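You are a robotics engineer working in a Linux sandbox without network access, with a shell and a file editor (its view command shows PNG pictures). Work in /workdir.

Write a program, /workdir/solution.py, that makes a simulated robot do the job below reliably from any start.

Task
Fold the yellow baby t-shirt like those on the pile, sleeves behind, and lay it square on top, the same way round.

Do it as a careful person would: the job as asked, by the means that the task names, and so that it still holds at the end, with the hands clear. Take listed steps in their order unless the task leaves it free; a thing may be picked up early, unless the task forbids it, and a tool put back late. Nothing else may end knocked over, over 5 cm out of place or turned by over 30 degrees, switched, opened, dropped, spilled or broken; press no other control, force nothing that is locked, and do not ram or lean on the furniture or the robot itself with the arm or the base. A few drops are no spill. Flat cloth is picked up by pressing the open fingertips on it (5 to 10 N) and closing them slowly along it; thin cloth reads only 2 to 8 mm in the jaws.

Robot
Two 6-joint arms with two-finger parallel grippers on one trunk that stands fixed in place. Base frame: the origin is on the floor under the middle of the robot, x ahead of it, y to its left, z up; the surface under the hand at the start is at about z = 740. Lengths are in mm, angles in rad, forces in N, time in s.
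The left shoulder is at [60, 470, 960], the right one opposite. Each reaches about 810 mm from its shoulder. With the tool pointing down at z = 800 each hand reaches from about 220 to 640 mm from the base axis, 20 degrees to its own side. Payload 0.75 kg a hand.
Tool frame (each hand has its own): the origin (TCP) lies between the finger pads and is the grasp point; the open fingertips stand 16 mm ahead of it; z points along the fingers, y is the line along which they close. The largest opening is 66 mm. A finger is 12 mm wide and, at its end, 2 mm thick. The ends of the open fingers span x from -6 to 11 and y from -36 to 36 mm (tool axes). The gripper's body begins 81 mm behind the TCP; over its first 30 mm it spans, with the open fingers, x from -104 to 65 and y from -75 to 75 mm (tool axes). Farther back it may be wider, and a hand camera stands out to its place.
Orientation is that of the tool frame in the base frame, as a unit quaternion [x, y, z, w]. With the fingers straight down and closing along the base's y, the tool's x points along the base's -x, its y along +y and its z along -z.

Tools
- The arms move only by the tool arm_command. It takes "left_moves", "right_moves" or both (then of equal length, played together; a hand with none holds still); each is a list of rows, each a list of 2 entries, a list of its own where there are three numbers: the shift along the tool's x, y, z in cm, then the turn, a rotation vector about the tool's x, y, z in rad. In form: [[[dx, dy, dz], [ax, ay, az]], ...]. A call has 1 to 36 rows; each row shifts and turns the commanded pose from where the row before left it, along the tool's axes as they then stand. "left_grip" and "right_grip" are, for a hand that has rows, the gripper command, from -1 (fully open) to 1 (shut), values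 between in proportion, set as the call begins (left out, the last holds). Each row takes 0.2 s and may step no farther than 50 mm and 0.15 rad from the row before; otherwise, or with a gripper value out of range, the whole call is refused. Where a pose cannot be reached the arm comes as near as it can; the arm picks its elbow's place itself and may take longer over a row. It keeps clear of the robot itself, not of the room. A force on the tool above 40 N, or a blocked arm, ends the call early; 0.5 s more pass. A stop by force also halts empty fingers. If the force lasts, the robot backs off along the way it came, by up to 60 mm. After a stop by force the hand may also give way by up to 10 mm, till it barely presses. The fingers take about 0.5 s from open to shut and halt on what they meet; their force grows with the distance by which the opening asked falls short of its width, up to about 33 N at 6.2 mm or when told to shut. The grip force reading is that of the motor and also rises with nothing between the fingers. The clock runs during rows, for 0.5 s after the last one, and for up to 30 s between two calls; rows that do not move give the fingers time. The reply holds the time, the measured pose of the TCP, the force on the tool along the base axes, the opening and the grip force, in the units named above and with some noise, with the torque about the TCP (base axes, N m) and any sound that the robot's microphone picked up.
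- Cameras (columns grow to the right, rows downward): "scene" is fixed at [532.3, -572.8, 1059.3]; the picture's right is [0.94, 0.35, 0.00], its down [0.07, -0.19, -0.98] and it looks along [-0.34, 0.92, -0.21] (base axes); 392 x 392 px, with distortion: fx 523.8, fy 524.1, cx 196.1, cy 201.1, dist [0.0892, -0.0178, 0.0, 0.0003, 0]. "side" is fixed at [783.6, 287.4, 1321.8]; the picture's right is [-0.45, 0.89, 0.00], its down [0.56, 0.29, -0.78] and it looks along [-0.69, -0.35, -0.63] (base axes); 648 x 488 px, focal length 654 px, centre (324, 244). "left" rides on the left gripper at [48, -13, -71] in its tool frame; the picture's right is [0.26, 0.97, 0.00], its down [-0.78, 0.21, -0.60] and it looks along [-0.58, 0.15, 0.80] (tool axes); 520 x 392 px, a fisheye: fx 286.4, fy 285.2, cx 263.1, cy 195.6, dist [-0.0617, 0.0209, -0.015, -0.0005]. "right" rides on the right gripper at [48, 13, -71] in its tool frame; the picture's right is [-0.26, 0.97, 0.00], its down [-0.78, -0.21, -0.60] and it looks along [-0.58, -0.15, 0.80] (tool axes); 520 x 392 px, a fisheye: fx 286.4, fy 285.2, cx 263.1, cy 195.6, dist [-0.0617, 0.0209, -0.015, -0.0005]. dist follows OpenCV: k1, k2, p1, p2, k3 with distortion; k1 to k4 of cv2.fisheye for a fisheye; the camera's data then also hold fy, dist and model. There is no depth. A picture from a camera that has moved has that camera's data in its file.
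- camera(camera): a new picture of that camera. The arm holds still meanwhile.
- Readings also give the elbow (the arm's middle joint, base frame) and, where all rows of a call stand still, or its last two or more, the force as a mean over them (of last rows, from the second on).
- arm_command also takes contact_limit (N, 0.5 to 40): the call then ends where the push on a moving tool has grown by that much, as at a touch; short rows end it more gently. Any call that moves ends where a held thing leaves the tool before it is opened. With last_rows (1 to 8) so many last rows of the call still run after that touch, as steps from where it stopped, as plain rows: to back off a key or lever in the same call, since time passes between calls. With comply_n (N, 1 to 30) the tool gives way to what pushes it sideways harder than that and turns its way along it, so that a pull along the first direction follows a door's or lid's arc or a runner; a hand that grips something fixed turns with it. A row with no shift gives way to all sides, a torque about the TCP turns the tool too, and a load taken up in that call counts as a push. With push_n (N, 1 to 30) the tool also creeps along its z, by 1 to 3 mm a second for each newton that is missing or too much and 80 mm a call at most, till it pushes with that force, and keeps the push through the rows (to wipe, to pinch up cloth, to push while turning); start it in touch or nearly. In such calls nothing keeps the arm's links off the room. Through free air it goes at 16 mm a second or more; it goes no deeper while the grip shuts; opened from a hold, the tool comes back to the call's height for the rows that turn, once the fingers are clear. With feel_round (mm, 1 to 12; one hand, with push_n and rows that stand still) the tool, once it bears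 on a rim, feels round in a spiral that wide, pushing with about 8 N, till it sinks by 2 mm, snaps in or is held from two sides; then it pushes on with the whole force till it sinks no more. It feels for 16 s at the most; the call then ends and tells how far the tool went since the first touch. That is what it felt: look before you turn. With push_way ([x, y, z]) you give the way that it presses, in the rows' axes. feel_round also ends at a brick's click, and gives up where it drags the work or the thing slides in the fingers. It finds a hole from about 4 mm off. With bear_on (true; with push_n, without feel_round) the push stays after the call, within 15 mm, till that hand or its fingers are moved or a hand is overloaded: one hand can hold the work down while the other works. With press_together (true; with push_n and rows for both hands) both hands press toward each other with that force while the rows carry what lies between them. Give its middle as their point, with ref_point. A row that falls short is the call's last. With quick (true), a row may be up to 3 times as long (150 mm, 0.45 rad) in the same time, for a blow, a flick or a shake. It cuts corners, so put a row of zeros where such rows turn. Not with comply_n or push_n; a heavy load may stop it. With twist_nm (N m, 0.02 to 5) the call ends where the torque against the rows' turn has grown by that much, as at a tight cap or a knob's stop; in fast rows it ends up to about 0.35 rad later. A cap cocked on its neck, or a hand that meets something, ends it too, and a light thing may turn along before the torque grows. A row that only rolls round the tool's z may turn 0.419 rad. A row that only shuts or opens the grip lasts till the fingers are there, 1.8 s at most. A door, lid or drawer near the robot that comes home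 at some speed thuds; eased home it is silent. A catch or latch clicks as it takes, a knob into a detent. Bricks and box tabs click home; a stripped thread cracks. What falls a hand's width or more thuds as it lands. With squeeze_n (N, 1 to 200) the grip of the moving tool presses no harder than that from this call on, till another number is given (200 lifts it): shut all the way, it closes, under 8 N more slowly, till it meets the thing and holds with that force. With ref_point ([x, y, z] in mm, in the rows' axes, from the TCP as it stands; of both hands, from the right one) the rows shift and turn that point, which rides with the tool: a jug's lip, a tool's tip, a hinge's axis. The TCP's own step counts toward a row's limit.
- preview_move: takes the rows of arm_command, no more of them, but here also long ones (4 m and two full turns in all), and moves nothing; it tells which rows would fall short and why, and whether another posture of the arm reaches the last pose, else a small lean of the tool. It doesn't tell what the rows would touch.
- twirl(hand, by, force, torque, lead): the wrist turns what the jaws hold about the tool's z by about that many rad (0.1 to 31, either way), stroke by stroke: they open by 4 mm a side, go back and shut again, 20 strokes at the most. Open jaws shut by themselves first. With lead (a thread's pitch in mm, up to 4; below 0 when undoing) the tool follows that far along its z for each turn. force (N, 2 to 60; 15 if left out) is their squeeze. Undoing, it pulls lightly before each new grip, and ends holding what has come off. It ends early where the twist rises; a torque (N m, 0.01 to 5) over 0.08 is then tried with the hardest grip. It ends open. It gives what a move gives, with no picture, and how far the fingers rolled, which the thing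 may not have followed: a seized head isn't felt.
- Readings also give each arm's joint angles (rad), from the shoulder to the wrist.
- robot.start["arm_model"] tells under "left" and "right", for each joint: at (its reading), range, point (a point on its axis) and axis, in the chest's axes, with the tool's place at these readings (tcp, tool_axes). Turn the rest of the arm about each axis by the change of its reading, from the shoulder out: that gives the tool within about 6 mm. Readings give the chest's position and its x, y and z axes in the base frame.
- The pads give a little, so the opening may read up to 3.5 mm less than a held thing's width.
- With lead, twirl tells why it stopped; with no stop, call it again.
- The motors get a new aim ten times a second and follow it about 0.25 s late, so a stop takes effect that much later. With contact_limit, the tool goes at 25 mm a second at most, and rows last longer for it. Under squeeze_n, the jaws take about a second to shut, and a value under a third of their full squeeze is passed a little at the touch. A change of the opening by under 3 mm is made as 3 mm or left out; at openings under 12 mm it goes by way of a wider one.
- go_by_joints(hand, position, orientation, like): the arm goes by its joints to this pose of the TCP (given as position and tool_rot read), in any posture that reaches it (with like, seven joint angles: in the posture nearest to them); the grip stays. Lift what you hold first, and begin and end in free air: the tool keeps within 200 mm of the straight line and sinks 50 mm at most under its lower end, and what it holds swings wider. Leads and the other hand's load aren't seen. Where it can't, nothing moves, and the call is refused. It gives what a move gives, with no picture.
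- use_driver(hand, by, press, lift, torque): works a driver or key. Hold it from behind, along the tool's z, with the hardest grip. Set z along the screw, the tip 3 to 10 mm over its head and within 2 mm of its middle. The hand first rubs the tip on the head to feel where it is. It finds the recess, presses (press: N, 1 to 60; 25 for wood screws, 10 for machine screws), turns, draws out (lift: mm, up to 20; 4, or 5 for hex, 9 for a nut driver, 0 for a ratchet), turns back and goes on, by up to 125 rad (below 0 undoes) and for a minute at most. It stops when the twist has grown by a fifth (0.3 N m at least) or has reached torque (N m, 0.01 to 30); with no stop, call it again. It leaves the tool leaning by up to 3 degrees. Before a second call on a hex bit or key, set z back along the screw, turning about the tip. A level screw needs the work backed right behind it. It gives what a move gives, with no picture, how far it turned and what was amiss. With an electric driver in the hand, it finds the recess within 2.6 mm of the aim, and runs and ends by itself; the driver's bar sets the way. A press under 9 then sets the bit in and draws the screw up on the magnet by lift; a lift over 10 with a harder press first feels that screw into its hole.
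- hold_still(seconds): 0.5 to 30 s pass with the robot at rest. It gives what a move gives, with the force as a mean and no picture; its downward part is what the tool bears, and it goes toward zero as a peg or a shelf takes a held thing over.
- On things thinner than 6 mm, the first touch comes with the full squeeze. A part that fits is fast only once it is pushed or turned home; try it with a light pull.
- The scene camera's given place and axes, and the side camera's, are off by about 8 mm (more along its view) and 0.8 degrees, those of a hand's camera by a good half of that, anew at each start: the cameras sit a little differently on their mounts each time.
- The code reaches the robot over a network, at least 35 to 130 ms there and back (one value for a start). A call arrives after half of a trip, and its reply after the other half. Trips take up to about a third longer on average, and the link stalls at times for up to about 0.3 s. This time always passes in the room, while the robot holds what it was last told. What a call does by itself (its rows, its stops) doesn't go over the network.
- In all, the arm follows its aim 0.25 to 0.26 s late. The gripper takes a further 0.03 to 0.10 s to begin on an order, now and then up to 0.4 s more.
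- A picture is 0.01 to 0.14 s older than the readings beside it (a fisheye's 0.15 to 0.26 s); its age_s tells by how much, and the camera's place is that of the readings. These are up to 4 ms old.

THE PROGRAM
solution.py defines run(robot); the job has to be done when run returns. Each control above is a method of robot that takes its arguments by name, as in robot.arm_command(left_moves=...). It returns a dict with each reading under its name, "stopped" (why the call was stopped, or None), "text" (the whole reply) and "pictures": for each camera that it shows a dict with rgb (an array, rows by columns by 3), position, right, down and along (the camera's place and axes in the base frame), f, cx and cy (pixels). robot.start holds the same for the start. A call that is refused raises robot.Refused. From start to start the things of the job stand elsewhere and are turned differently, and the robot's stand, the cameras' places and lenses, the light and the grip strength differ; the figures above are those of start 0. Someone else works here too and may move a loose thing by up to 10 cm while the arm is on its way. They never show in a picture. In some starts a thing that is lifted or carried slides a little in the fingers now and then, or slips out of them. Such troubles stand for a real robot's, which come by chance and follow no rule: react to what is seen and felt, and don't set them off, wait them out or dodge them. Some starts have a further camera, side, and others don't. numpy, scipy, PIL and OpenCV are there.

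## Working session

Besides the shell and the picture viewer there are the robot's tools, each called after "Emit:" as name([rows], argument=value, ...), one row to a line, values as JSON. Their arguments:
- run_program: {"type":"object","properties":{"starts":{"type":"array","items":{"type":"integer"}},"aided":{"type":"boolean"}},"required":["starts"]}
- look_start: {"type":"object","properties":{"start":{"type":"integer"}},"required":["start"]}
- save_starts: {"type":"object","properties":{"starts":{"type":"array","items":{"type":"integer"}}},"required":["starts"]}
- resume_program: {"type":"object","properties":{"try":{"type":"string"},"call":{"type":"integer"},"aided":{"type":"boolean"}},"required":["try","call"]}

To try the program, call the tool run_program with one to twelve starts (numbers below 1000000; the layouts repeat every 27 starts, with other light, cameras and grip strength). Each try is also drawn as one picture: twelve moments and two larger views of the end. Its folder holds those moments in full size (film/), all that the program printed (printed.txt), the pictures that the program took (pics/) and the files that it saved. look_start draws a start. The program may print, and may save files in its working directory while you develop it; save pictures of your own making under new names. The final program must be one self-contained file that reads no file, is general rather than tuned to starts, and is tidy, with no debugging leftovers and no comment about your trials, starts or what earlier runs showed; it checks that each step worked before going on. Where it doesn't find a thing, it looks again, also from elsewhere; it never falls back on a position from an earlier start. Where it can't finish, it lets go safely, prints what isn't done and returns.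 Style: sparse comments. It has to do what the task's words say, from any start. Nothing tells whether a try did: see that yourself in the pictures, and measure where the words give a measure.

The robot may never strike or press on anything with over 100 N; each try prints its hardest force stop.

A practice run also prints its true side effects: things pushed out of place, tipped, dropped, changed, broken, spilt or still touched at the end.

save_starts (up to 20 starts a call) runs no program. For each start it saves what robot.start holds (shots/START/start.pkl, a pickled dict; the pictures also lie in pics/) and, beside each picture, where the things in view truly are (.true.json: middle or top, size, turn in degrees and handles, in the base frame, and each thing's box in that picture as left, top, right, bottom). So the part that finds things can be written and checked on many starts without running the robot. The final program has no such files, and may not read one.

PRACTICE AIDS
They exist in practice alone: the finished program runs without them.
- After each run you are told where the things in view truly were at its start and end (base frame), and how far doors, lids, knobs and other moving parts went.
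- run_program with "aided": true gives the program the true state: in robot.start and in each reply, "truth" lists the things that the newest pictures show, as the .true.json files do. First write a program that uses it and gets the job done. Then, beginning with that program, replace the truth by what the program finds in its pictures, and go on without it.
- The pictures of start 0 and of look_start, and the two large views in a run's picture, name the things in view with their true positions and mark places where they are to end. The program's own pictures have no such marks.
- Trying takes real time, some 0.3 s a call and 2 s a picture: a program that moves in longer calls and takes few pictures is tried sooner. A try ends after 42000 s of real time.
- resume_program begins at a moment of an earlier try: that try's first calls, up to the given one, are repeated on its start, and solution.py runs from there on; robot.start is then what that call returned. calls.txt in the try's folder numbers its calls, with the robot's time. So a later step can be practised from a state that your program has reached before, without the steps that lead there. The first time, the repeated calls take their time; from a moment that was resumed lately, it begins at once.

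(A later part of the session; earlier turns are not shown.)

```bash
cd /workdir && ls . src dev runs | head -120 && cat src/a_core.py
```

```text
.:
dev
pics
runs
shots
solution.py
src
src_015
src_017
src_019
start0

dev:
an1.py
an2.py
an3.py
base5.py
base6.py
base8.py
c1.py
c2.py
c3.py
c4.py
c5.py
c6.py
c7.py
cal.pkl
cal2.pkl
cal3.pkl
crop.py
e1.py
e2.py
e3.py
e4.py
e5.py
e6.py
e7.py
e8.py
e9.py
f1.py
f2.py
geo.py
hook.py
kept.py
lay.py
lib.py
m.py
m1.png
m2.png
m3.png
mk.py
mk2.py
mock.py
mont.py
old_d_lay.py
pts.npy
t1.py
t2.py
tops.py
tops2.py
tops3.py
tv.py
v.png
v1.py
v2.png
v2.py
v3.png
v3.py
v4.py
v5.py
vis.py

runs:
004_start0
006_start335
006_start470
007_start335
007_start470
008_start335
009_start200
009_start281
009_start335
009_start470
010_start200
010_start281
010_start335
010_start470
011_start200
011_start281
011_start335
011_start470
011_start497
011_start551
012_start173
012_start200
012_start281
012_start335
012_start443
012_start470
012_start497
012_start551
013_start200
013_start281
013_start335
013_start470
013_start497
014_start13
014_start2
014_start200
014_start26
014_start281
014_start335
014_start4
014_start470
015_start0
015_start1
015_start10
015_start13
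015_start19
015_start2
"""Folds the baby t-shirt with its sleeves behind and lays it on the pile."""
import cv2
import numpy as np
from scipy.spatial.transform import Rotation as Rot

TABLE = 740.0
HANDS = ("left", "right")
SIDE = {"left": 1, "right": -1}
TIP = np.array([0, 0, 16.0])
UP = np.array([0, 0, 1.0])
STILL = [[0, 0, 0], [0, 0, 0]]
WRIST_REACH = 572.0


class Unfinished(Exception):
    """The job cannot go on."""


class Mishap(Unfinished):
    """A step broke off; it can be tried again after a new look."""


class Frame:
    """A place on the table: u runs from hem to collar, v to the left, z up."""

    def __init__(self, x, y, heading):
        self.origin = np.array([x, y], float)
        self.heading = float(heading)
        c, s = np.cos(np.radians(heading)), np.sin(np.radians(heading))
        self.axes = np.array([[c, s], [-s, c]])

    def __call__(self, u, v, z=0.0):
        return np.append(self.origin + np.array([u, v]) @ self.axes, TABLE + z)

    def local(self, points):
        return (np.asarray(points)[..., :2] - self.origin) @ self.axes.T

    def moved(self, u, v, turn=0.0):
        return Frame(*self(u, v)[:2], self.heading + turn)

    def toward(self, other, share):
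        return Frame(*(self.origin + share * (other.origin - self.origin)),
                     self.heading + share * wrap(other.heading - self.heading))

    def pose(self):
        return np.r_[self.origin, self.heading]


def wrap(degrees):
    return (degrees + 180) % 360 - 180


def pointing(yaw=0.0, pitch=0.0, roll=0.0):
    """Fingers down, closing across yaw; pitch tips them forward, roll to the left."""
    return Rot.from_euler("ZYX", [yaw, -pitch, roll], degrees=True) * Rot.from_quat([0, 1, 0, 0])


# ---------------------------------------------------------------- arms

class Arm:
    """Kinematics of one arm, with the errors of its joint readings and camera mount."""

    def __init__(self, hand, start):
        model, chest = start["arm_model"][hand], np.array(start["chest position"])
        self.used = [j for j, axis in enumerate(model["axis"]) if any(axis)]
        axes = np.array(model["axis"])[self.used]
        self.axes = axes / np.linalg.norm(axes, axis=1, keepdims=True)
        self.points = np.array(model["point"])[self.used] + chest
        self.zero = np.array(model["at"])[self.used]
        self.tool = Rot.from_matrix(np.array(model["tool_axes"]).T).as_matrix()
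        self.fingertips = model["tcp"] + chest + self.tool @ TIP
        self.shoulder = self.points[1]
        self.wrist_length = np.linalg.norm(self.fingertips - self.points[4])
        self.error, self.low = np.zeros(12), 0.0

    @property
    def offset(self):
        return self.error[:6]

    def chain(self, q):
        """Fingertip place, tool axes, and each joint's axis and point."""
        turn, shift, axes, points = np.eye(3), np.zeros(3), [], []
        steps = Rot.from_rotvec(self.axes * (q - self.zero)[:, None]).as_matrix()
        for axis, point, step in zip(self.axes, self.points, steps):
            axes.append(turn @ axis)
            points.append(turn @ point + shift)
            shift = shift + turn @ (point - step @ point)
            turn = turn @ step
        return turn @ self.fingertips + shift, turn @ self.tool, np.array(axes), np.array(points)

    def pose(self, q):
        place, tool = self.chain(q)[:2]
        return place, Rot.from_matrix(tool)

    def solve(self, place, rot, q):
        for _ in range(30):
            at, tool, axes, points = self.chain(q)
            miss = np.r_[place - at, 200 * Rot.from_matrix(rot.as_matrix() @ tool.T).as_rotvec()]
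            if np.abs(miss).max() < 0.05:
                break
            jac = np.c_[np.cross(axes, at - points), 200 * axes].T
            step = np.linalg.solve(jac.T @ jac + 25 * np.eye(6), jac.T @ miss)
            q = q + step / max(1, np.abs(step).max() / 0.3)
        return q

    def true_pose(self, q):
        place, rot = self.pose(q + self.offset)
        return place - UP * self.low, rot

    def readings(self, place, rot, q):
        """The joint readings, near q, at which the fingertips truly have this pose."""
        return self.solve(place + UP * self.low, rot, q + self.offset) - self.offset

    def radius(self, place):
        return np.linalg.norm((place - self.shoulder)[:2])

    def span(self, place, rot):
        return np.linalg.norm(place - rot.apply([0, 0, self.wrist_length]) - self.shoulder, axis=-1)

    def leaned(self, place, rot, reach=WRIST_REACH):
        """The pose with the least lean of the tool that the arm can reach."""
        out = (place - self.shoulder) / self.radius(place)
        leans = Rot.from_rotvec(np.radians(np.arange(0, 75, 0.2))[:, None] * [out[1], -out[0], 0]) * rot
        spans = self.span(place, leans)
        best = int(np.argmax(spans <= max(reach, spans.min())))
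        wrist = place - leans[best].apply([0, 0, self.wrist_length]) - self.shoulder
        return place - wrist * max(0, 1 - reach / spans[best]), leans[best]

    def pitched(self, place, rot):
        """The same with both fingertips kept level, as far as that helps."""
        leans = rot * Rot.from_rotvec(np.radians(np.arange(0, 22.0))[:, None] * [0, -1, 0])
        spans = self.span(place + 12 * UP, leans)
        return place, leans[int(np.argmax(spans <= max(WRIST_REACH, spans.min())))]


class Hands:
    """Moves both fingertips through poses given in true coordinates."""

    def __init__(self, robot):
        self.robot, self.now = robot, robot.start
        self.arms = {h: Arm(h, robot.start) for h in HANDS}
        self.sent = {h: self.joints(h) for h in HANDS}
        self.doubted = None

    def joints(self, hand):
        return np.array(self.now[hand + "_joint angles"])[self.arms[hand].used]

    def tip(self, hand):
        return self.arms[hand].true_pose(self.joints(hand))

    def aim(self, hand):
        return self.arms[hand].true_pose(self.sent[hand])

    def opening(self, hand):
        return self.now[hand + "_opening"]

    def command(self, rows, opening=None, **options):
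        for hand in rows:
            options[hand + "_moves"] = rows[hand]
            if opening is not None:
                width = opening[hand] if isinstance(opening, dict) else opening
                options[hand + "_grip"] = float(np.clip(1 - width / 33, -1, 1))
        self.now = self.robot.arm_command(**options)
        for hand in rows:
            if self.now["stopped"] or hand + " hand out of reach" in self.now["text"]:
                self.sent[hand] = self.joints(hand)
        if self.now["stopped"]:
            raise Mishap(f"a move was stopped: {self.now['stopped']}")

    def line(self, hand, q, start, goal, count):
        """Joint readings and rows along a straight line; None if a row is too long."""
        arm, turn = self.arms[hand], (start[1].inv() * goal[1]).as_rotvec()
        joints, rows, (place, rot) = [], [], arm.pose(q)
        excess = max(0, arm.span(*arm.true_pose(q)) - WRIST_REACH)
        for share in np.arange(1, count + 1) / count:
            pose = arm.leaned(start[0] + share * (goal[0] - start[0]), start[1] * Rot.from_rotvec(share * turn),
                              WRIST_REACH + excess * (1 - share))
            q = arm.readings(*pose, q)
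            next_place, next_rot = arm.pose(q)
            shift = rot.inv().apply(next_place - next_rot.apply(TIP) - place) + TIP
            twist = (rot.inv() * next_rot).as_rotvec()
            if np.linalg.norm(shift) > 49 or np.linalg.norm(twist) > 0.145:
                return None
            joints.append(q)
            rows.append([(shift / 10).tolist(), twist.tolist()])
            place, rot = next_place, next_rot
        return joints, rows

    def go(self, *stops, step=45, opening=None):
        """Each stop maps hands to poses."""
        last = {h: self.aim(h) for h in stops[0]}
        joints, rows = {h: [self.sent[h]] for h in last}, {h: [] for h in last}
        for stop in stops:
            count = max(int(np.linalg.norm(stop[h][0] - last[h][0]) / step) for h in stop) + 1
            while True:
                lines = {h: self.line(h, joints[h][-1], last[h], stop[h], count) for h in stop}
                if all(lines.values()):
                    break
                count += 1 + count // 6
                if count > 100:
                    raise Unfinished("a move is out of the arms' reach")
            for h in stop:
                joints[h] += lines[h][0]
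                rows[h] += lines[h][1]
            last = stop
        for first in range(0, len(next(iter(rows.values()))), 36):
            for h in rows:
                self.sent[h] = joints[h][:first + 37][-1]
            self.command({h: rows[h][first:first + 36] for h in rows}, opening)

    def settle(self, poses):
        """Takes out the level error that the soft joints leave."""
        for hand in poses:
            place, rot = self.aim(hand)
            place[:2] = self.tip(hand)[0][:2]
            self.sent[hand] = self.arms[hand].readings(place, rot, self.sent[hand])
        self.go(poses)

    def grip(self, hands, opening):
        self.command({h: [STILL] for h in hands}, opening)

    def press(self, hands, force):
        way = np.mean([self.aim(h)[1].inv().apply(-UP) for h in hands], axis=0)
        for count in (8, 4, 4, 4):
            self.command({h: [STILL] * count for h in hands}, push_n=force, push_way=way.tolist())
            if all(self.now[h + "_wrist_force"][2] > 0.75 * force for h in hands):
                break
        for hand in hands:
            place, rot = self.aim(hand)
            place[2] = self.tip(hand)[0][2] - min(12, 1.6 * force)
            self.sent[hand] = self.arms[hand].readings(place, rot, self.sent[hand])

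    def rise(self, hands, height, opening=None):
        self.go({h: (self.aim(h)[0] * [1, 1, 0] + UP * (TABLE + height), self.aim(h)[1]) for h in hands},
                opening=opening)

    def let_go(self, hands=HANDS):
        """Opens the fingers and draws them up, whatever the last step left."""
        for opening, height in ((33, 0), (33, 25), (66, 130)):
            self.sent = {h: self.joints(h) for h in HANDS}
            try:
                self.go({h: (self.tip(h)[0] + UP * np.clip(TABLE + 260 - self.tip(h)[0][2], 0, height), self.tip(h)[1])
                         for h in hands}, opening=opening)
            except Mishap:
                continue

    def look(self, poses):
        """Pictures from these poses, taken once the arms have come to rest."""
        self.go(poses, poses, poses, opening=66)
        return [Shot(self.arms[h], self.joints(h), self.robot.camera(camera=h)["pictures"][h]) for h in poses]

    def approach(self, poses, shape, frame):
        """Goes close to a thing and checks that it is still there, unless two looks have agreed on that."""
        shots = self.look(poses)
        seen, agreement = shape.match(shots, frame)
        middle = shape.outline.mean(0)
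        hover(shape, shots, frame)
        if agreement < 0.3 or np.linalg.norm(seen(*middle) - frame(*middle)) > 18:
            if self.doubted is None or np.linalg.norm(self.doubted - frame(*middle)) > 12:
                self.doubted = frame(*middle)
                raise Mishap(f"the {shape.colour} cloth has been moved")


# ---------------------------------------------------------------- seeing

class Shot:
    """A hand camera's picture, sorted into yellow cloth, green cloth and bare table."""

    def __init__(self, arm, q, picture):
        self.arm, self.q, self.picture = arm, q, picture
        image = cv2.GaussianBlur(picture["rgb"].astype("f4"), (0, 0), 0.7) + 1
        high = image.max(2)
        grey = (image.min(2) > 0.6 * high) & (high > 0.45 * np.percentile(high, 90))
        if np.sum(grey & (high < 252)) > 2000:
            grey &= high < 252
        r, g, b = np.moveaxis(image / (np.median(image[grey], axis=0) if grey.any() else 200), 2, 0)
        self.light = np.maximum(np.maximum(r, g), b).astype("f4")
        self.tint = {"yellow": ((np.minimum(r, 1.15 * g) - b) / self.light).astype("f4"),
                     "green": (1.8 * np.minimum(g - r, 1.5 * (g - b)) / self.light).astype("f4")}
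        box = np.ones((3, 3), "u1")
        dark = cv2.morphologyEx((self.light < 0.36).astype("u1"), cv2.MORPH_OPEN, box)
        self.hidden = cv2.dilate(dark, box, iterations=3) > 0
        self.hidden[:3] = self.hidden[-3:] = self.hidden[:, :3] = self.hidden[:, -3:] = True
        self.cloth = {name: cv2.morphologyEx(((tint > 0.3) & (self.light > 0.36)).astype("u1"), cv2.MORPH_OPEN, box)
                      for name, tint in self.tint.items()}
        angle = np.linspace(0, 1.15, 200)
        self.lens = angle, angle * np.polyval(np.r_[picture["dist"][::-1], 1], angle ** 2)

    def camera(self):
        """True place and axes of the camera."""
        read_place, read_tool = self.arm.chain(self.q)[:2]
        place, tool = self.arm.chain(self.q + self.arm.offset)[:2]
        turn = tool @ read_tool.T
        axes = turn @ np.array([self.picture[k] for k in ("right", "down", "along")]).T
        place = place + turn @ (self.picture["position"] - read_place) + axes @ self.arm.error[9:]
        return place, axes @ Rot.from_rotvec(self.arm.error[6:9]).as_matrix()

    def sample(self, layer, points, outside=0):
        place, axes = self.camera()
        x, y, z = np.moveaxis((points - place) @ axes, -1, 0)
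        radius = np.hypot(x, y) + 1e-9
        scale = np.interp(np.arctan2(radius, z), *self.lens, right=99) / radius
        p = self.picture
        return cv2.remap(layer, (p["cx"] + p["f"] * scale * x).astype("f4"), (p["cy"] + p["fy"] * scale * y).astype("f4"),
                         cv2.INTER_LINEAR, borderValue=outside)

    def rim(self, colour):
        """Rays, in camera axes, through the cloth's edge where it borders on something bright."""
        loops = cv2.findContours(self.cloth[colour], cv2.RETR_EXTERNAL, cv2.CHAIN_APPROX_NONE)[0]
        spots = np.vstack([c[:, 0] for c in loops if cv2.contourArea(c) > 900] + [np.zeros((0, 2), int)])
        spots = spots[~self.hidden[spots[:, 1], spots[:, 0]]][::4]
        if not len(spots):
            return np.zeros((0, 3))
        tint = self.tint[colour]
        inward = np.stack([cv2.Sobel(tint, -1, *d, ksize=5)[spots[:, 1], spots[:, 0]] for d in ((1, 0), (0, 1))], 1)
        inward /= np.linalg.norm(inward, axis=1, keepdims=True) + 1e-9

        def across(layer, offsets):
            at = (spots[:, None] + inward[:, None] * np.array(offsets)[:, None]).astype("f4")
            return cv2.remap(layer, at[..., 0], at[..., 1], cv2.INTER_LINEAR)

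        rise = np.clip(np.diff(across(tint, np.linspace(-3, 3, 13))), 0, None) ** 2
        edge = spots + inward * (rise @ np.linspace(-2.75, 2.75, 12) / (rise.sum(1) + 1e-9))[:, None]
        edge = edge[across(self.light, [-3, -5]).min(1) > 0.6 * across(self.light, [4, 6]).mean(1)]
        p = self.picture
        flat = (edge - [p["cx"], p["cy"]]) / [p["f"], p["fy"]]
        radius = np.linalg.norm(flat, axis=1) + 1e-9
        angle = np.interp(radius, *self.lens[::-1])
        return np.c_[flat * (np.sin(angle) / radius)[:, None], np.cos(angle)]

    def ground(self, rays, height):
        """Where the rays meet a level plane, and how far that is from the camera."""
        place, axes = self.camera()
        rays = rays @ axes.T
        rays = rays[rays[:, 2] < -0.25]
        distance = (TABLE + height - place[2]) / rays[:, 2]
        return place + rays * distance[:, None], distance


def nearest(points, outline):
    """For each point its offset from the outline, and the outline's normal there."""
    edges = np.diff(outline, axis=0)
    offsets = points[:, None] - outline[:-1]
    offsets -= np.clip((offsets * edges).sum(2) / (edges * edges).sum(1), 0, 1)[..., None] * edges
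    best = (offsets ** 2).sum(2).argmin(1)
    normals = edges[best][:, ::-1] * [-1, 1]
    return offsets[np.arange(len(points)), best], normals / np.linalg.norm(normals, axis=1, keepdims=True)


def top_view(shots, colour, frame, height, u, v):
    """Over a grid in the frame: how many shots see that cloth, and how many something else."""
    grid = np.stack(np.meshgrid(u, v, indexing="ij"), -1) @ frame.axes + frame.origin
    grid = np.dstack([grid, np.full(grid.shape[:2], TABLE + height)])
    cloth = sum(s.sample(s.cloth[colour] * ~s.hidden, grid) for s in shots)
    other = sum(s.sample(((s.cloth[colour] == 0) & ~s.hidden & (s.light > 0.5)).astype("u1"), grid) for s in shots)
    return cloth, other


class Shape:
    """The outline of a piece of cloth, and how high its edge lies."""

    def __init__(self, colour, outline, height):
        self.colour, self.outline, self.height = colour, outline, height

    def search(self, shots, headings):
        """Its rough place anywhere on the table, or None."""
        cell, size = 6, int(np.linalg.norm(self.outline, axis=1).max() / 6) + 2
        x, y = np.arange(0, 900, cell), np.arange(-750, 600, cell)
        cloth, other = top_view(shots, self.colour, Frame(0, 0, 0), self.height, x, y)
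        votes = np.pad(((cloth - 0.4 * other) / (cloth + other + 1e-6)).astype("f4"), size)
        best, found = 0.3, None
        for heading in headings:
            corners = np.int32(np.round(self.outline @ Frame(0, 0, heading).axes / cell))[:, ::-1] + size
            shape = cv2.fillPoly(np.zeros((2 * size + 1,) * 2, "f4"), [corners], 1)
            _, score, _, (j, i) = cv2.minMaxLoc(cv2.matchTemplate(votes, shape / shape.sum(), cv2.TM_CCORR))
            if score > best:
                best, found = score, Frame(x[i], y[j], heading)
        return found

    def match(self, shots, frame, v_range=(-np.inf, np.inf)):
        """Fits the outline to the edges seen. Gives its frame and the share of edge that agrees."""
        points = np.vstack([s.ground(s.rim(self.colour), self.height)[0] for s in shots])
        for scale in (25, 18, 12, 8, 6, 4, 4):
            uv = frame.local(points)
            uv = uv[(uv[:, 1] > v_range[0]) & (uv[:, 1] < v_range[1])]
            if len(uv) < 15:
                return frame, 0.0
            offsets, normals = nearest(uv, self.outline)
            weights = 1 / (1 + (offsets ** 2).sum(1) / scale ** 2) ** 2
            jac = np.c_[normals, np.radians(uv[:, 0] * normals[:, 1] - uv[:, 1] * normals[:, 0])]
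            frame = frame.moved(*np.linalg.solve(jac.T @ (jac * weights[:, None]) + np.diag([0.5, 0.5, 3]),
                                                 jac.T @ (weights * (offsets * normals).sum(1))))
        return frame, float(np.mean(np.linalg.norm(offsets, axis=1) < 6))


def mirrored(half):
    half = np.array(half, float)
    return np.vstack([half[:-1], half[::-1] * [1, -1]])


# Outlines in mm: the open shirt from the middle of its hem, a folded one from its centre.
SHIRT = Shape("yellow", mirrored([(0, 0), (0, 135), (208, 135.5), (192, 173), (266, 218), (300, 166), (327, 115),
                                  (341, 81), (349, 62), (362, 47), (352, 25), (349, 0)]), 2)
PILE = Shape("green", mirrored([(-88, 0), (-88, 52), (-73, 70), (-8, 77), (49, 78), (69, 70), (75, 48), (83, 42),
                                (75, 22), (74, 0)]), 33)
PILE_TOP = 40


def calibrate(arms, shots, frame):
    """Fits both arms' errors and the open shirt's frame to its outline in all shots."""
    spread = np.r_[np.radians([1.2, 1.2, 1.5, 3, 2.5, 3, 0.4, 0.4, 0.4]), 3, 3, 6]
    rims = [s.rim("yellow") for s in shots]
    for arm in arms:
        arm.error = np.zeros(12)
    for scale in (50, 40, 30, 25, 20, 15, 12, 9, 7, 5, 4, 3, 3):
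        normal, slope, agree = np.zeros((27, 27)), np.zeros(27), []
        for shot, rays in zip(shots, rims):
            arm, first = shot.arm, 12 * arms.index(shot.arm)
            own = slice(first, first + 12)
            place, axes = shot.camera()
            tip, _, joint_axes, joint_points = arm.chain(shot.q + arm.offset)
            points, distance = shot.ground(rays, 2)
            offsets, normals = nearest(frame.local(points), SHIRT.outline)
            level, sight = normals @ frame.axes, points - place
            push = np.c_[level, -(level * sight[:, :2]).sum(1) / sight[:, 2]]
            arm_of = points[:, :2] - frame.origin
            jac = np.zeros((len(points), 27))
            jac[:, own] = np.c_[np.einsum("njk,nk->nj", np.cross(joint_axes, points[:, None] - joint_points), push),
                                np.cross(sight, push) @ axes, push @ axes]
            jac[:, 24:] = -np.c_[normals, np.radians(arm_of[:, 0] * level[:, 1] - arm_of[:, 1] * level[:, 0])]
            misfit = np.linalg.norm(offsets, axis=1) * 350 / distance
            weights = 0.3 / scale * (350 / distance) ** 2 / (1 + (misfit / scale) ** 2) ** 2
            normal += jac.T @ (jac * weights[:, None])
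            slope += jac.T @ (weights * (offsets * normals).sum(1))
            # The fingertips themselves lie within some millimetres of their reading.
            tip_jac = np.c_[np.cross(joint_axes, tip - joint_points).T, np.zeros((3, 6))]
            prior = (tip_jac.T @ tip_jac / 4.0 ** 2 + np.diag(spread ** -2)) * 2 / len(shots)
            normal[own, own] += prior
            slope[own] += prior @ arm.error
            if len(points) > 40:
                agree.append(np.mean(misfit < 4))
        step = -np.linalg.solve(normal + 1e-6 * np.eye(27), slope)
        for i, arm in enumerate(arms):
            arm.error = arm.error + step[12 * i:12 * i + 12]
        frame = frame.moved(*step[24:])
    return frame, min(agree) if len(agree) >= 4 else 0.0
```

```bash
cd /workdir && cat src/b_fold.py src/c_pile.py src/d_lay.py
```

```text
class Footprint(Shape):
    """The yellow cloth as seen from above, in a frame."""

    def __init__(self, shots, frame, height):
        self.frame, self.u, self.v = frame, np.arange(-180, 480, 2.0), np.arange(-280, 282, 2.0)
        cloth, other = top_view(shots, "yellow", frame, height, self.u, self.v)
        mask = cv2.morphologyEx(((cloth > 0) & (other == 0)).astype("u1"), cv2.MORPH_OPEN, np.ones((3, 3), "u1"))
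        loops = cv2.findContours(mask, cv2.RETR_EXTERNAL, cv2.CHAIN_APPROX_NONE)[0]
        if not loops or max(map(cv2.contourArea, loops)) < 2000:
            raise Unfinished("the shirt is not where it should be")
        loop = max(loops, key=cv2.contourArea)
        self.mask = cv2.drawContours(0 * mask, [loop], -1, 1, -1) > 0
        corners = cv2.approxPolyDP(loop, 1.2, True)[:, 0]
        super().__init__("yellow", np.c_[self.u[corners[:, 1]], self.v[corners[:, 0]]][np.r_[:len(corners), 0]], height)

    def side(self, sign, u0, u1, rank=50):
        """How far the left (+1) or right (-1) edge lies out between u0 and u1."""
        rows = self.mask[(self.u >= u0) & (self.u <= u1)]
        reach = [np.max(sign * self.v[row]) + 1 for row in rows if row.any()]
        return np.percentile(reach, rank) if reach else 0.0

    def end(self, sign, v0, v1, rank=50):
        """The u of the far (+1) or near (-1) edge between v0 and v1."""
        columns = self.mask.T[(self.v >= min(v0, v1)) & (self.v <= max(v0, v1))]
        reach = [np.max(sign * self.u[column]) + 1 for column in columns if column.any()]
        return sign * np.percentile(reach, rank) if reach else 0.0

    def centred(self, u0, u1):
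        """The frame on the middle line of the stretch from u0 to u1."""
        stations = np.linspace(u0, u1, 9)
        middles = [(self.side(1, u - 8, u + 8) - self.side(-1, u - 8, u + 8)) / 2 for u in stations]
        slope, shift = np.polyfit(stations, middles, 1)
        return self.frame.moved(0, shift, np.degrees(np.arctan(slope)))


# ---------------------------------------------------------------- folding

WORK = Frame(270, 62, -4)
P = dict(w_top=60, w_hem=70, far_open=54, near_open=46, force=8, least=3.7, g=40, pitch=34, mid=-4, mid_open=60, land=95, stop=-69, drop=16,
         path="A", pat=0)
PATHS = dict(A=[(25, 75, 75), (108, 162, 118), (65, 120, 60), (15, 68, 34), (-8, 30, 18), (-15, 6, 6)],
             B=[(25, 75, 75), (112, 162, 118), (112, 115, 70), (70, 72, 40), (25, 40, 26), (-15, 10, 8)],
             C=[(25, 70, 70), (95, 138, 105), (108, 105, 65), (70, 70, 40), (25, 40, 26), (-15, 10, 8)],
             D=[(25, 75, 75), (112, 162, 118), (112, 115, 70), (70, 72, 40), (20, 40, 26), (-27, 10, 8)])


def both(x, y, z, yaw, pitch, roll=0):
    return {h: (np.array([x, SIDE[h] * y, z], float), pointing(SIDE[h] * yaw, pitch, SIDE[h] * roll)) for h in HANDS}


def overhead(x=350, y=30):
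    return {h: (place + [0, y, 0], rot) for h, (place, rot) in both(x, 125, 1020, 0, -15, -10).items()}


def find_shirt(hands):
    """Looks at the open shirt from three places, which also calibrates arms and cameras."""
    for shift in (0, 60, -40):
        views = both(410 + shift, 185, 1000, -90, -15), both(420 + shift, 135, 885, -90, 15), overhead(340, 0)
        shots = [shot for view in views for shot in hands.look(view)]
        frame = SHIRT.search(shots, range(-180, 180, 6))
        if frame:
            frame, agreement = calibrate(list(hands.arms.values()), shots, frame)
            note("calibration", agreement, frame, [a.error for a in hands.arms.values()])
            if agreement > 0.55:
                return frame
    raise Unfinished("no open yellow shirt was found")


def find_again(hands, shape, frame, v_range=(-np.inf, np.inf)):
    """The shirt's frame and footprint now, from the part of its outline that has not changed."""
    known = Shape("yellow", np.clip(shape.outline, [-np.inf, v_range[0] - 25], [np.inf, v_range[1] + 25]), shape.height)
    for x, y in ((350, 30), (410, -30), (410, 90)):
        shots = hands.look(overhead(x, y))
        guesses = frame, known.search(shots, frame.heading + np.arange(-48, 49, 6))
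        found, agreement = max((shape.match(shots, g, v_range) for g in guesses if g), key=lambda fit: fit[1])
        note("again", agreement, found)
        if agreement > 0.35:
            show(shots, found, 9)
            return Footprint(shots, found, 9)
    raise Unfinished("the shirt no longer lies flat")


def pinch(hands, shape, frame, poses, openings, least, force):
    """Presses the open fingertips on the cloth and closes them."""
    todo, poses = list(poses), {h: hands.arms[h].pitched(*poses[h]) for h in poses}

    def above(height):
        # Under load the fingertips creep away from the shoulder.
        return {h: (poses[h][0] + UP * height + 4 * (hands.arms[h].shoulder - poses[h][0]) * [1, 1, 0]
                    / hands.arms[h].radius(poses[h][0]), poses[h][1]) for h in todo}

    hands.approach(above(85), shape, frame)
    for attempt in range(4):
        if attempt:
            hands.go(above(6), above(6), opening=openings)
        hands.go(above(30), above(12), opening={h: openings[h] + 4 * attempt for h in todo})
        hands.settle(above(10))
        hands.press(todo, min(10, force + 1.5 * attempt))
        hands.grip(todo, 0)
        note("bite", {h: (hands.opening(h), hands.tip(h)[0] - poses[h][0]) for h in todo})
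        todo = [h for h in todo if hands.opening(h) < (least if attempt < 2 else 1.0)]
        if not todo:
            break
    else:
        raise Mishap("the cloth could not be picked up")
    if shape is SHIRT:
        # The touch tells how high the fingertips truly are.
        for hand, arm in hands.arms.items():
            arm.low = float(np.clip(arm.low + hands.tip(hand)[0][2] - TABLE - 1, -12, 12))


def slide(hands, frame, goal):
    """Draws the open shirt over the table by two places on its leading edge."""
    du, dv = frame.local(goal(150, 0)) - [150, 0]
    sign = 1 if dv > 0 else -1
    far, near = HANDS[::sign]
    if abs(dv) < 0.9 * du and all(hands.arms[h].radius(frame(312, SIDE[h] * 90)) < 690 for h in HANDS):
        spots = {h: (312, SIDE[h] * 90, -15 * SIDE[h], 25) for h in HANDS}
    elif abs(dv) < -0.6 * du:
        spots = {h: (35, SIDE[h] * 100, 0, 5) for h in HANDS}
    else:
        hem_u = next((u for u in range(40, 120, 5) if frame(u, sign * 100)[0] > 262), 120)
        lean = np.clip((frame(hem_u, sign * 100)[0] - 250) / 2.5, 5, 20)
        spots = {far: (276, sign * 152, -15 * sign, 22), near: (hem_u, sign * 100, 15 * sign, lean)}
        # The pinch itself draws the hem toward that side.
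        goal = goal.moved(0, -24 * sign, 4 * sign)

    def at(place, z):
        return {h: (place(u, v, z), pointing(place.heading + yaw, pitch)) for h, (u, v, yaw, pitch) in spots.items()}

    pinch(hands, SHIRT, frame, at(frame, 0), dict.fromkeys(HANDS, 38), 1.8, 6.5)
    hands.go(at(frame, 22), at(frame.toward(goal, 0.5), 18), at(goal, 12), at(goal, 0), step=22)
    hands.grip(HANDS, 40)
    hands.rise(HANDS, 80)


def arrange(hands, frame):
    """Brings the open shirt to where both hands reach all of it."""
    for _ in range(3):
        middle = WORK.local(frame(170, 0)) - [170, 0]
        if -14 < middle[0] < 22 and -20 < middle[1] < 16 and abs(frame.heading - WORK.heading) < 6:
            break
        try:
            slide(hands, frame, WORK)
        except Mishap:
            hands.let_go()
        frame = find_again(hands, SHIRT, frame).frame
    return frame


def fold_side(hands, shape, frame, sign):
    """Lifts one side along the fold's line, so that it hangs, and lays the body back over it."""
    far, near = HANDS[::sign]

    def at(inward=0, z_far=0, z_near=0, twist=0):
        return {far: (frame(308, sign * (P["w_top"] - inward), z_far), pointing(frame.heading - 20 * sign * twist, 25)),
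                near: (frame(26, sign * (P["w_hem"] - inward), z_near), pointing(frame.heading + 20 * sign * twist, 5))}

    pinch(hands, shape, frame, at(twist=1), {far: P["far_open"], near: P["near_open"]}, P["least"], P["force"])
    path = PATHS[P["path"][(sign + 1) // 2 % len(P["path"])]]
    try:
        hands.go(*[at(*stop) for stop in path], step=21)
    except Mishap:
        hands.go(at(*path[-1]), step=21)
    note("held", [hands.opening(h) for h in (far, near)])
    hands.grip(HANDS, 30)
    hands.go(at(path[-1][0] - 5, 75, 75))


def fold_sides(hands, frame):
    """Folds both sides behind, and gives the footprint of the strip that this leaves."""
    cloth = SHIRT
    for sign, unchanged in ((-1, (-40, np.inf)), (1, (-np.inf, 40))):
        before = cloth
        for _ in range(4):
            try:
                if cloth is SHIRT:
                    frame = arrange(hands, frame)
                fold_side(hands, cloth, frame, sign)
            except Mishap as mishap:
                note("mishap", str(mishap))
                hands.let_go()
            seen = find_again(hands, before, frame, unchanged)
            frame = seen.frame
            note("side%d" % (1.5 + sign / 2), [[seen.side(s, u - 15, u + 15) for u in (25, 100, 180, 250, 310)] for s in (1, -1) if s <= sign])
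            folded = [seen.side(sign, *stretch) < limit for *stretch, limit in ((10, 90, 112), (220, 300, 125))]
            if any(folded):
                cloth = seen
            if all(folded):
                break
        else:
            raise Unfinished("a side of the shirt could not be folded behind")
    return cloth


# ---------------------------------------------------------------- the pile

def over_pile(x, y):
    return {"right": (np.array([np.clip(x - 10, 310, 470), y + 25, 1000.0]), pointing(0, -15))}


def find_pile(hands, x=400, y=-390):
    """The green top piece. Its print lies toward the fold, away from the collar."""
    for dx, dy in ((0, 0), (0, 170), (90, -150), (0, 350)):
        shots = hands.look(over_pile(x + dx, y + dy))
        frame = PILE.search(shots, range(0, 90, 6))
        if not frame:
            continue
        if np.linalg.norm(frame.origin - [x + dx, y + dy]) > 70:
            shots = hands.look(over_pile(*frame.origin))
            frame = PILE.search(shots, range(0, 90, 6)) or frame
        frame = PILE.match(shots, frame)[0]
        grid = np.arange(-66, 67, 3.0)
        u, v = grid[np.argwhere(top_view(shots, "green", frame, PILE_TOP, grid, grid)[1] > 0)].T
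        if len(u) > 60:
            quarters = np.round(np.arctan2(-v.mean(), -u.mean()) / (np.pi / 2))
            frame, agreement = PILE.match(shots, frame.moved(0, 0, 90 * quarters))
            frame.heading = wrap(frame.heading)
            note("pile", agreement, frame)
            if agreement > 0.5:
                return frame
    raise Unfinished("the pile was not found")


def bends(start, end, way):
    """A pushed pile goes where its side faces, so it is steered along two arcs between poses (x, y, heading).
    Gives the chord, and the angles to it at the start, the middle and the end."""
    chord = end[..., 0] - start[..., 0] + 1j * (end[..., 1] - start[..., 1])
    first, last = (np.radians(wrap(pose[..., 2] + way - np.degrees(np.angle(chord)))) for pose in (start, end))
    return chord, first, -(first + last) / 2, last


def strokes(start, end, way):
    """Where along the side to push, how sharply the pile has to turn, and whether it can be done."""
    chord, first, middle, last = bends(start, end, way)
    curves = 2 * np.array([middle - first, last - middle]) / np.maximum(np.abs(chord), 1)
    offset, sharpest = np.clip(-65 ** 2 * curves.mean(0), -22, 22), np.abs(curves).max(0)
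    possible = (np.abs(chord) > 14) & (np.maximum(abs(first), abs(last)) < 0.9) & (sharpest < 0.009)
    possible &= np.abs(curves[0] - curves[1]) < 0.013
    for pose, back in ((start, 105), (end, 80)):
        ahead = np.exp(1j * np.radians(pose[..., 2] + way))
        tip = pose[..., 0] + 1j * pose[..., 1] + (1j * offset - back) * ahead
        possible &= (tip.real > 268) & (np.abs(tip - 50 * ahead - (60 - 470j)) < 560)
    return offset, sharpest, possible


def plan_push(start, goal, slack):
    """The next push toward the goal: the pile's pose after it, its direction and offset."""
    start, goal = start.pose(), goal.pose()
    steps = np.r_[-6:7, 8:40:3, -8:-40:-3]
    misses = np.stack(np.meshgrid(5 * steps[np.abs(steps) < 25], 5 * steps, 4 * steps[np.abs(steps) < 15]), -1).reshape(-1, 3)
    ends = goal + misses
    error = np.linalg.norm(misses / slack, axis=1)
    ways = (0, 90, 180, -90)
    one_more = np.any([strokes(ends, goal, way)[2] for way in ways], axis=0)
    cost = np.minimum(error, np.where(one_more, 1, 2) + 0.03 * error)
    cost[(ends[:, 0] < 305) | (ends[:, 1] > max(start[1], goal[1]) + 5)] = np.inf
    options = []
    for way in ways:
        offset, sharpest, possible = strokes(start, ends, way)
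        total = np.where(possible, cost + (0.3 if way % 180 == 0 else 0) + 3000 * sharpest ** 2, np.inf)
        best = np.argmin(total)
        options.append((total[best], way, offset[best], tuple(ends[best])))
    total, way, offset, end = min(options)
    if total == np.inf:
        raise Unfinished("the pile cannot be pushed from any side")
    return Frame(*end), way, offset


class Pile:
    """The pile lies beyond the left arm's reach, so it is pushed closer and, at the end, back."""

    def __init__(self, hands):
        self.hands, self.shape, self.home = hands, PILE, None
        self.frame = find_pile(hands)

    def locate(self, guess):
        if self.shape is PILE:
            return find_pile(self.hands, *guess.origin)
        for offset in ((0, 0), (0, 120), (0, -120)):
            shots = self.hands.look(over_pile(*(guess.origin + offset)))
            rough = self.shape.search(shots, guess.heading + np.arange(-30, 31, 6))
            frame, agreement = self.shape.match(shots, rough or guess)
            note("stack", agreement, frame)
            show(shots, frame.moved(-160, 0), PILE_TOP + 14)
            if agreement > 0.4:
                return frame
        raise Unfinished("the pile was not found again")

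    def push(self, end, way, offset):
        """Pushes with two open fingertips, at table height so that the lowest piece goes along."""
        hands = self.hands
        chord, *angles = bends(self.frame.pose(), end.pose(), way)
        count = 2 * int(abs(chord) / 42) + 2
        angles = np.interp(np.linspace(0, 2, count + 1), [0, 1, 2], angles)
        track = np.r_[0, np.cumsum(np.exp(0.5j * (angles[1:] + angles[:-1])))]
        track = complex(*self.frame.origin) + track * chord / track[-1]

        def at(i, z, gap=0):
            side = Frame(track[i].real, track[i].imag, np.degrees(np.angle(chord) + angles[i]))
            return {"right": (side(-(93 if way == 0 else 81) - gap, offset, z), pointing(side.heading, 22))}

        hands.approach(at(0, 120, 25), self.shape, self.frame)
        hands.go(at(0, 12, 24))
        hands.settle(at(0, 10, 24))
        hands.press(["right"], 5)
        low = hands.tip("right")[0][2] - TABLE + 2
        note("table", low - 2)
        if low > 20:
            raise Mishap("the fingers came down on something beside the pile")
        self.home = self.home or self.frame
        hands.go(at(0, low, 20), *[at(i, low) for i in range(count + 1)], at(-1, low), step=25)
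        hands.go(at(-1, low + 8, 12), at(-1, 120, 18))

    def move(self, goal, slack):
        """Pushes until the pile lies at the goal within the slack (x, y, heading)."""
        for _ in range(8):
            miss = np.r_[self.frame.origin - goal.origin, wrap(self.frame.heading - goal.heading)]
            if np.all(np.abs(miss) <= slack):
                return
            end, way, offset = plan_push(self.frame, goal, slack)
            note("push", end, way, offset)
            try:
                self.push(end, way, offset)
            except Mishap as mishap:
                note("mishap", str(mishap))
                self.hands.let_go(["right"])
                end = self.frame
            self.frame = self.locate(end)
        raise Unfinished("the pile could not be pushed into place")


# ---------------------------------------------------------------- laying it on the pile

def lay_on_pile(hands, strip, pile):
    """Lifts the strip by its middle, so that it hangs in half, and lays it down toward the pile's fold."""
    middle = (strip.end(-1, -40, 40) + strip.end(1, -60, 60, 92)) / 2 + P["mid"]
    left, right = (strip.side(SIDE[h], middle - 30, middle + 30) for h in HANDS)
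    start, pile = strip.frame.moved(middle, (left - right) / 2), pile.moved(0, 3)

    def at(frame, u=0, z=0, out=0):
        return {h: (frame(u, SIDE[h] * (P["g"] + out), z),
                    pointing(frame.heading - 90 * SIDE[h], P["pitch"] + 3 * SIDE[h])) for h in HANDS}

    pinch(hands, strip, strip.frame, at(start, z=6), dict.fromkeys(HANDS, P["mid_open"]), 4.5, 7.5)
    high = PILE_TOP + 185
    hands.go(at(start, 0, 80), at(start, 0, high), step=20)
    hands.go(at(pile, P["land"], high), step=20)
    peek()
    hands.go(at(pile, P["land"], PILE_TOP + 160), at(pile, P["stop"] + 35, PILE_TOP + 42),
             at(pile, P["stop"], PILE_TOP + P["drop"]), step=18)
    hands.grip(HANDS, 33)
    if P["pat"]:
        hands.go(at(pile, P["stop"] - 10, PILE_TOP + 90, 15), opening=66)
        peek()
        for u in P["pat"]:
            hands.go(at(pile, u, PILE_TOP + 70, 15), at(pile, u, PILE_TOP + 0, 15), at(pile, u, PILE_TOP + 0, 15), at(pile, u, PILE_TOP + 70, 15), step=20)
    hands.go(at(pile, P["stop"] - 10, PILE_TOP + 90, 15), at(pile, P["stop"], PILE_TOP + 150, 70))


def job(hands):
    strip = fold_sides(hands, find_shirt(hands))
    hands.go({"left": overhead(350, 130)["left"]})
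    pile = Pile(hands)
    edge = strip.frame(110, -strip.side(-1, 20, 200, 90))
    pile.move(Frame(352, edge[1] - 120, 5), [35, 18, 20])
    shots = hands.look(overhead())
    strip = Footprint(shots, Footprint(shots, strip.frame, 9).centred(40, 300), 9)
    note("strip", strip.frame, [sum(strip.side(s, u - 15, u + 15) for s in (1, -1)) for u in (25, 100, 180, 250, 310)])
    show(shots, strip.frame, 9)
    lay_on_pile(hands, strip, pile.frame)
    hands.go({"left": overhead(350, 130)["left"]})
    shots = hands.look(over_pile(*pile.frame.origin))
    cloth = pile.shape = Footprint(shots, pile.frame, PILE_TOP + 14)
    note("laid", cloth.end(-1, -55, 55, 80), cloth.end(1, -60, 60, 85),
         [[cloth.side(s, u - 12, u + 12) for u in (-65, -30, 10, 50)] for s in (1, -1)])
    show(shots, pile.frame.moved(-160, 0), PILE_TOP + 14)
    pile.move(pile.home or pile.frame, [22, 22, 13])
```

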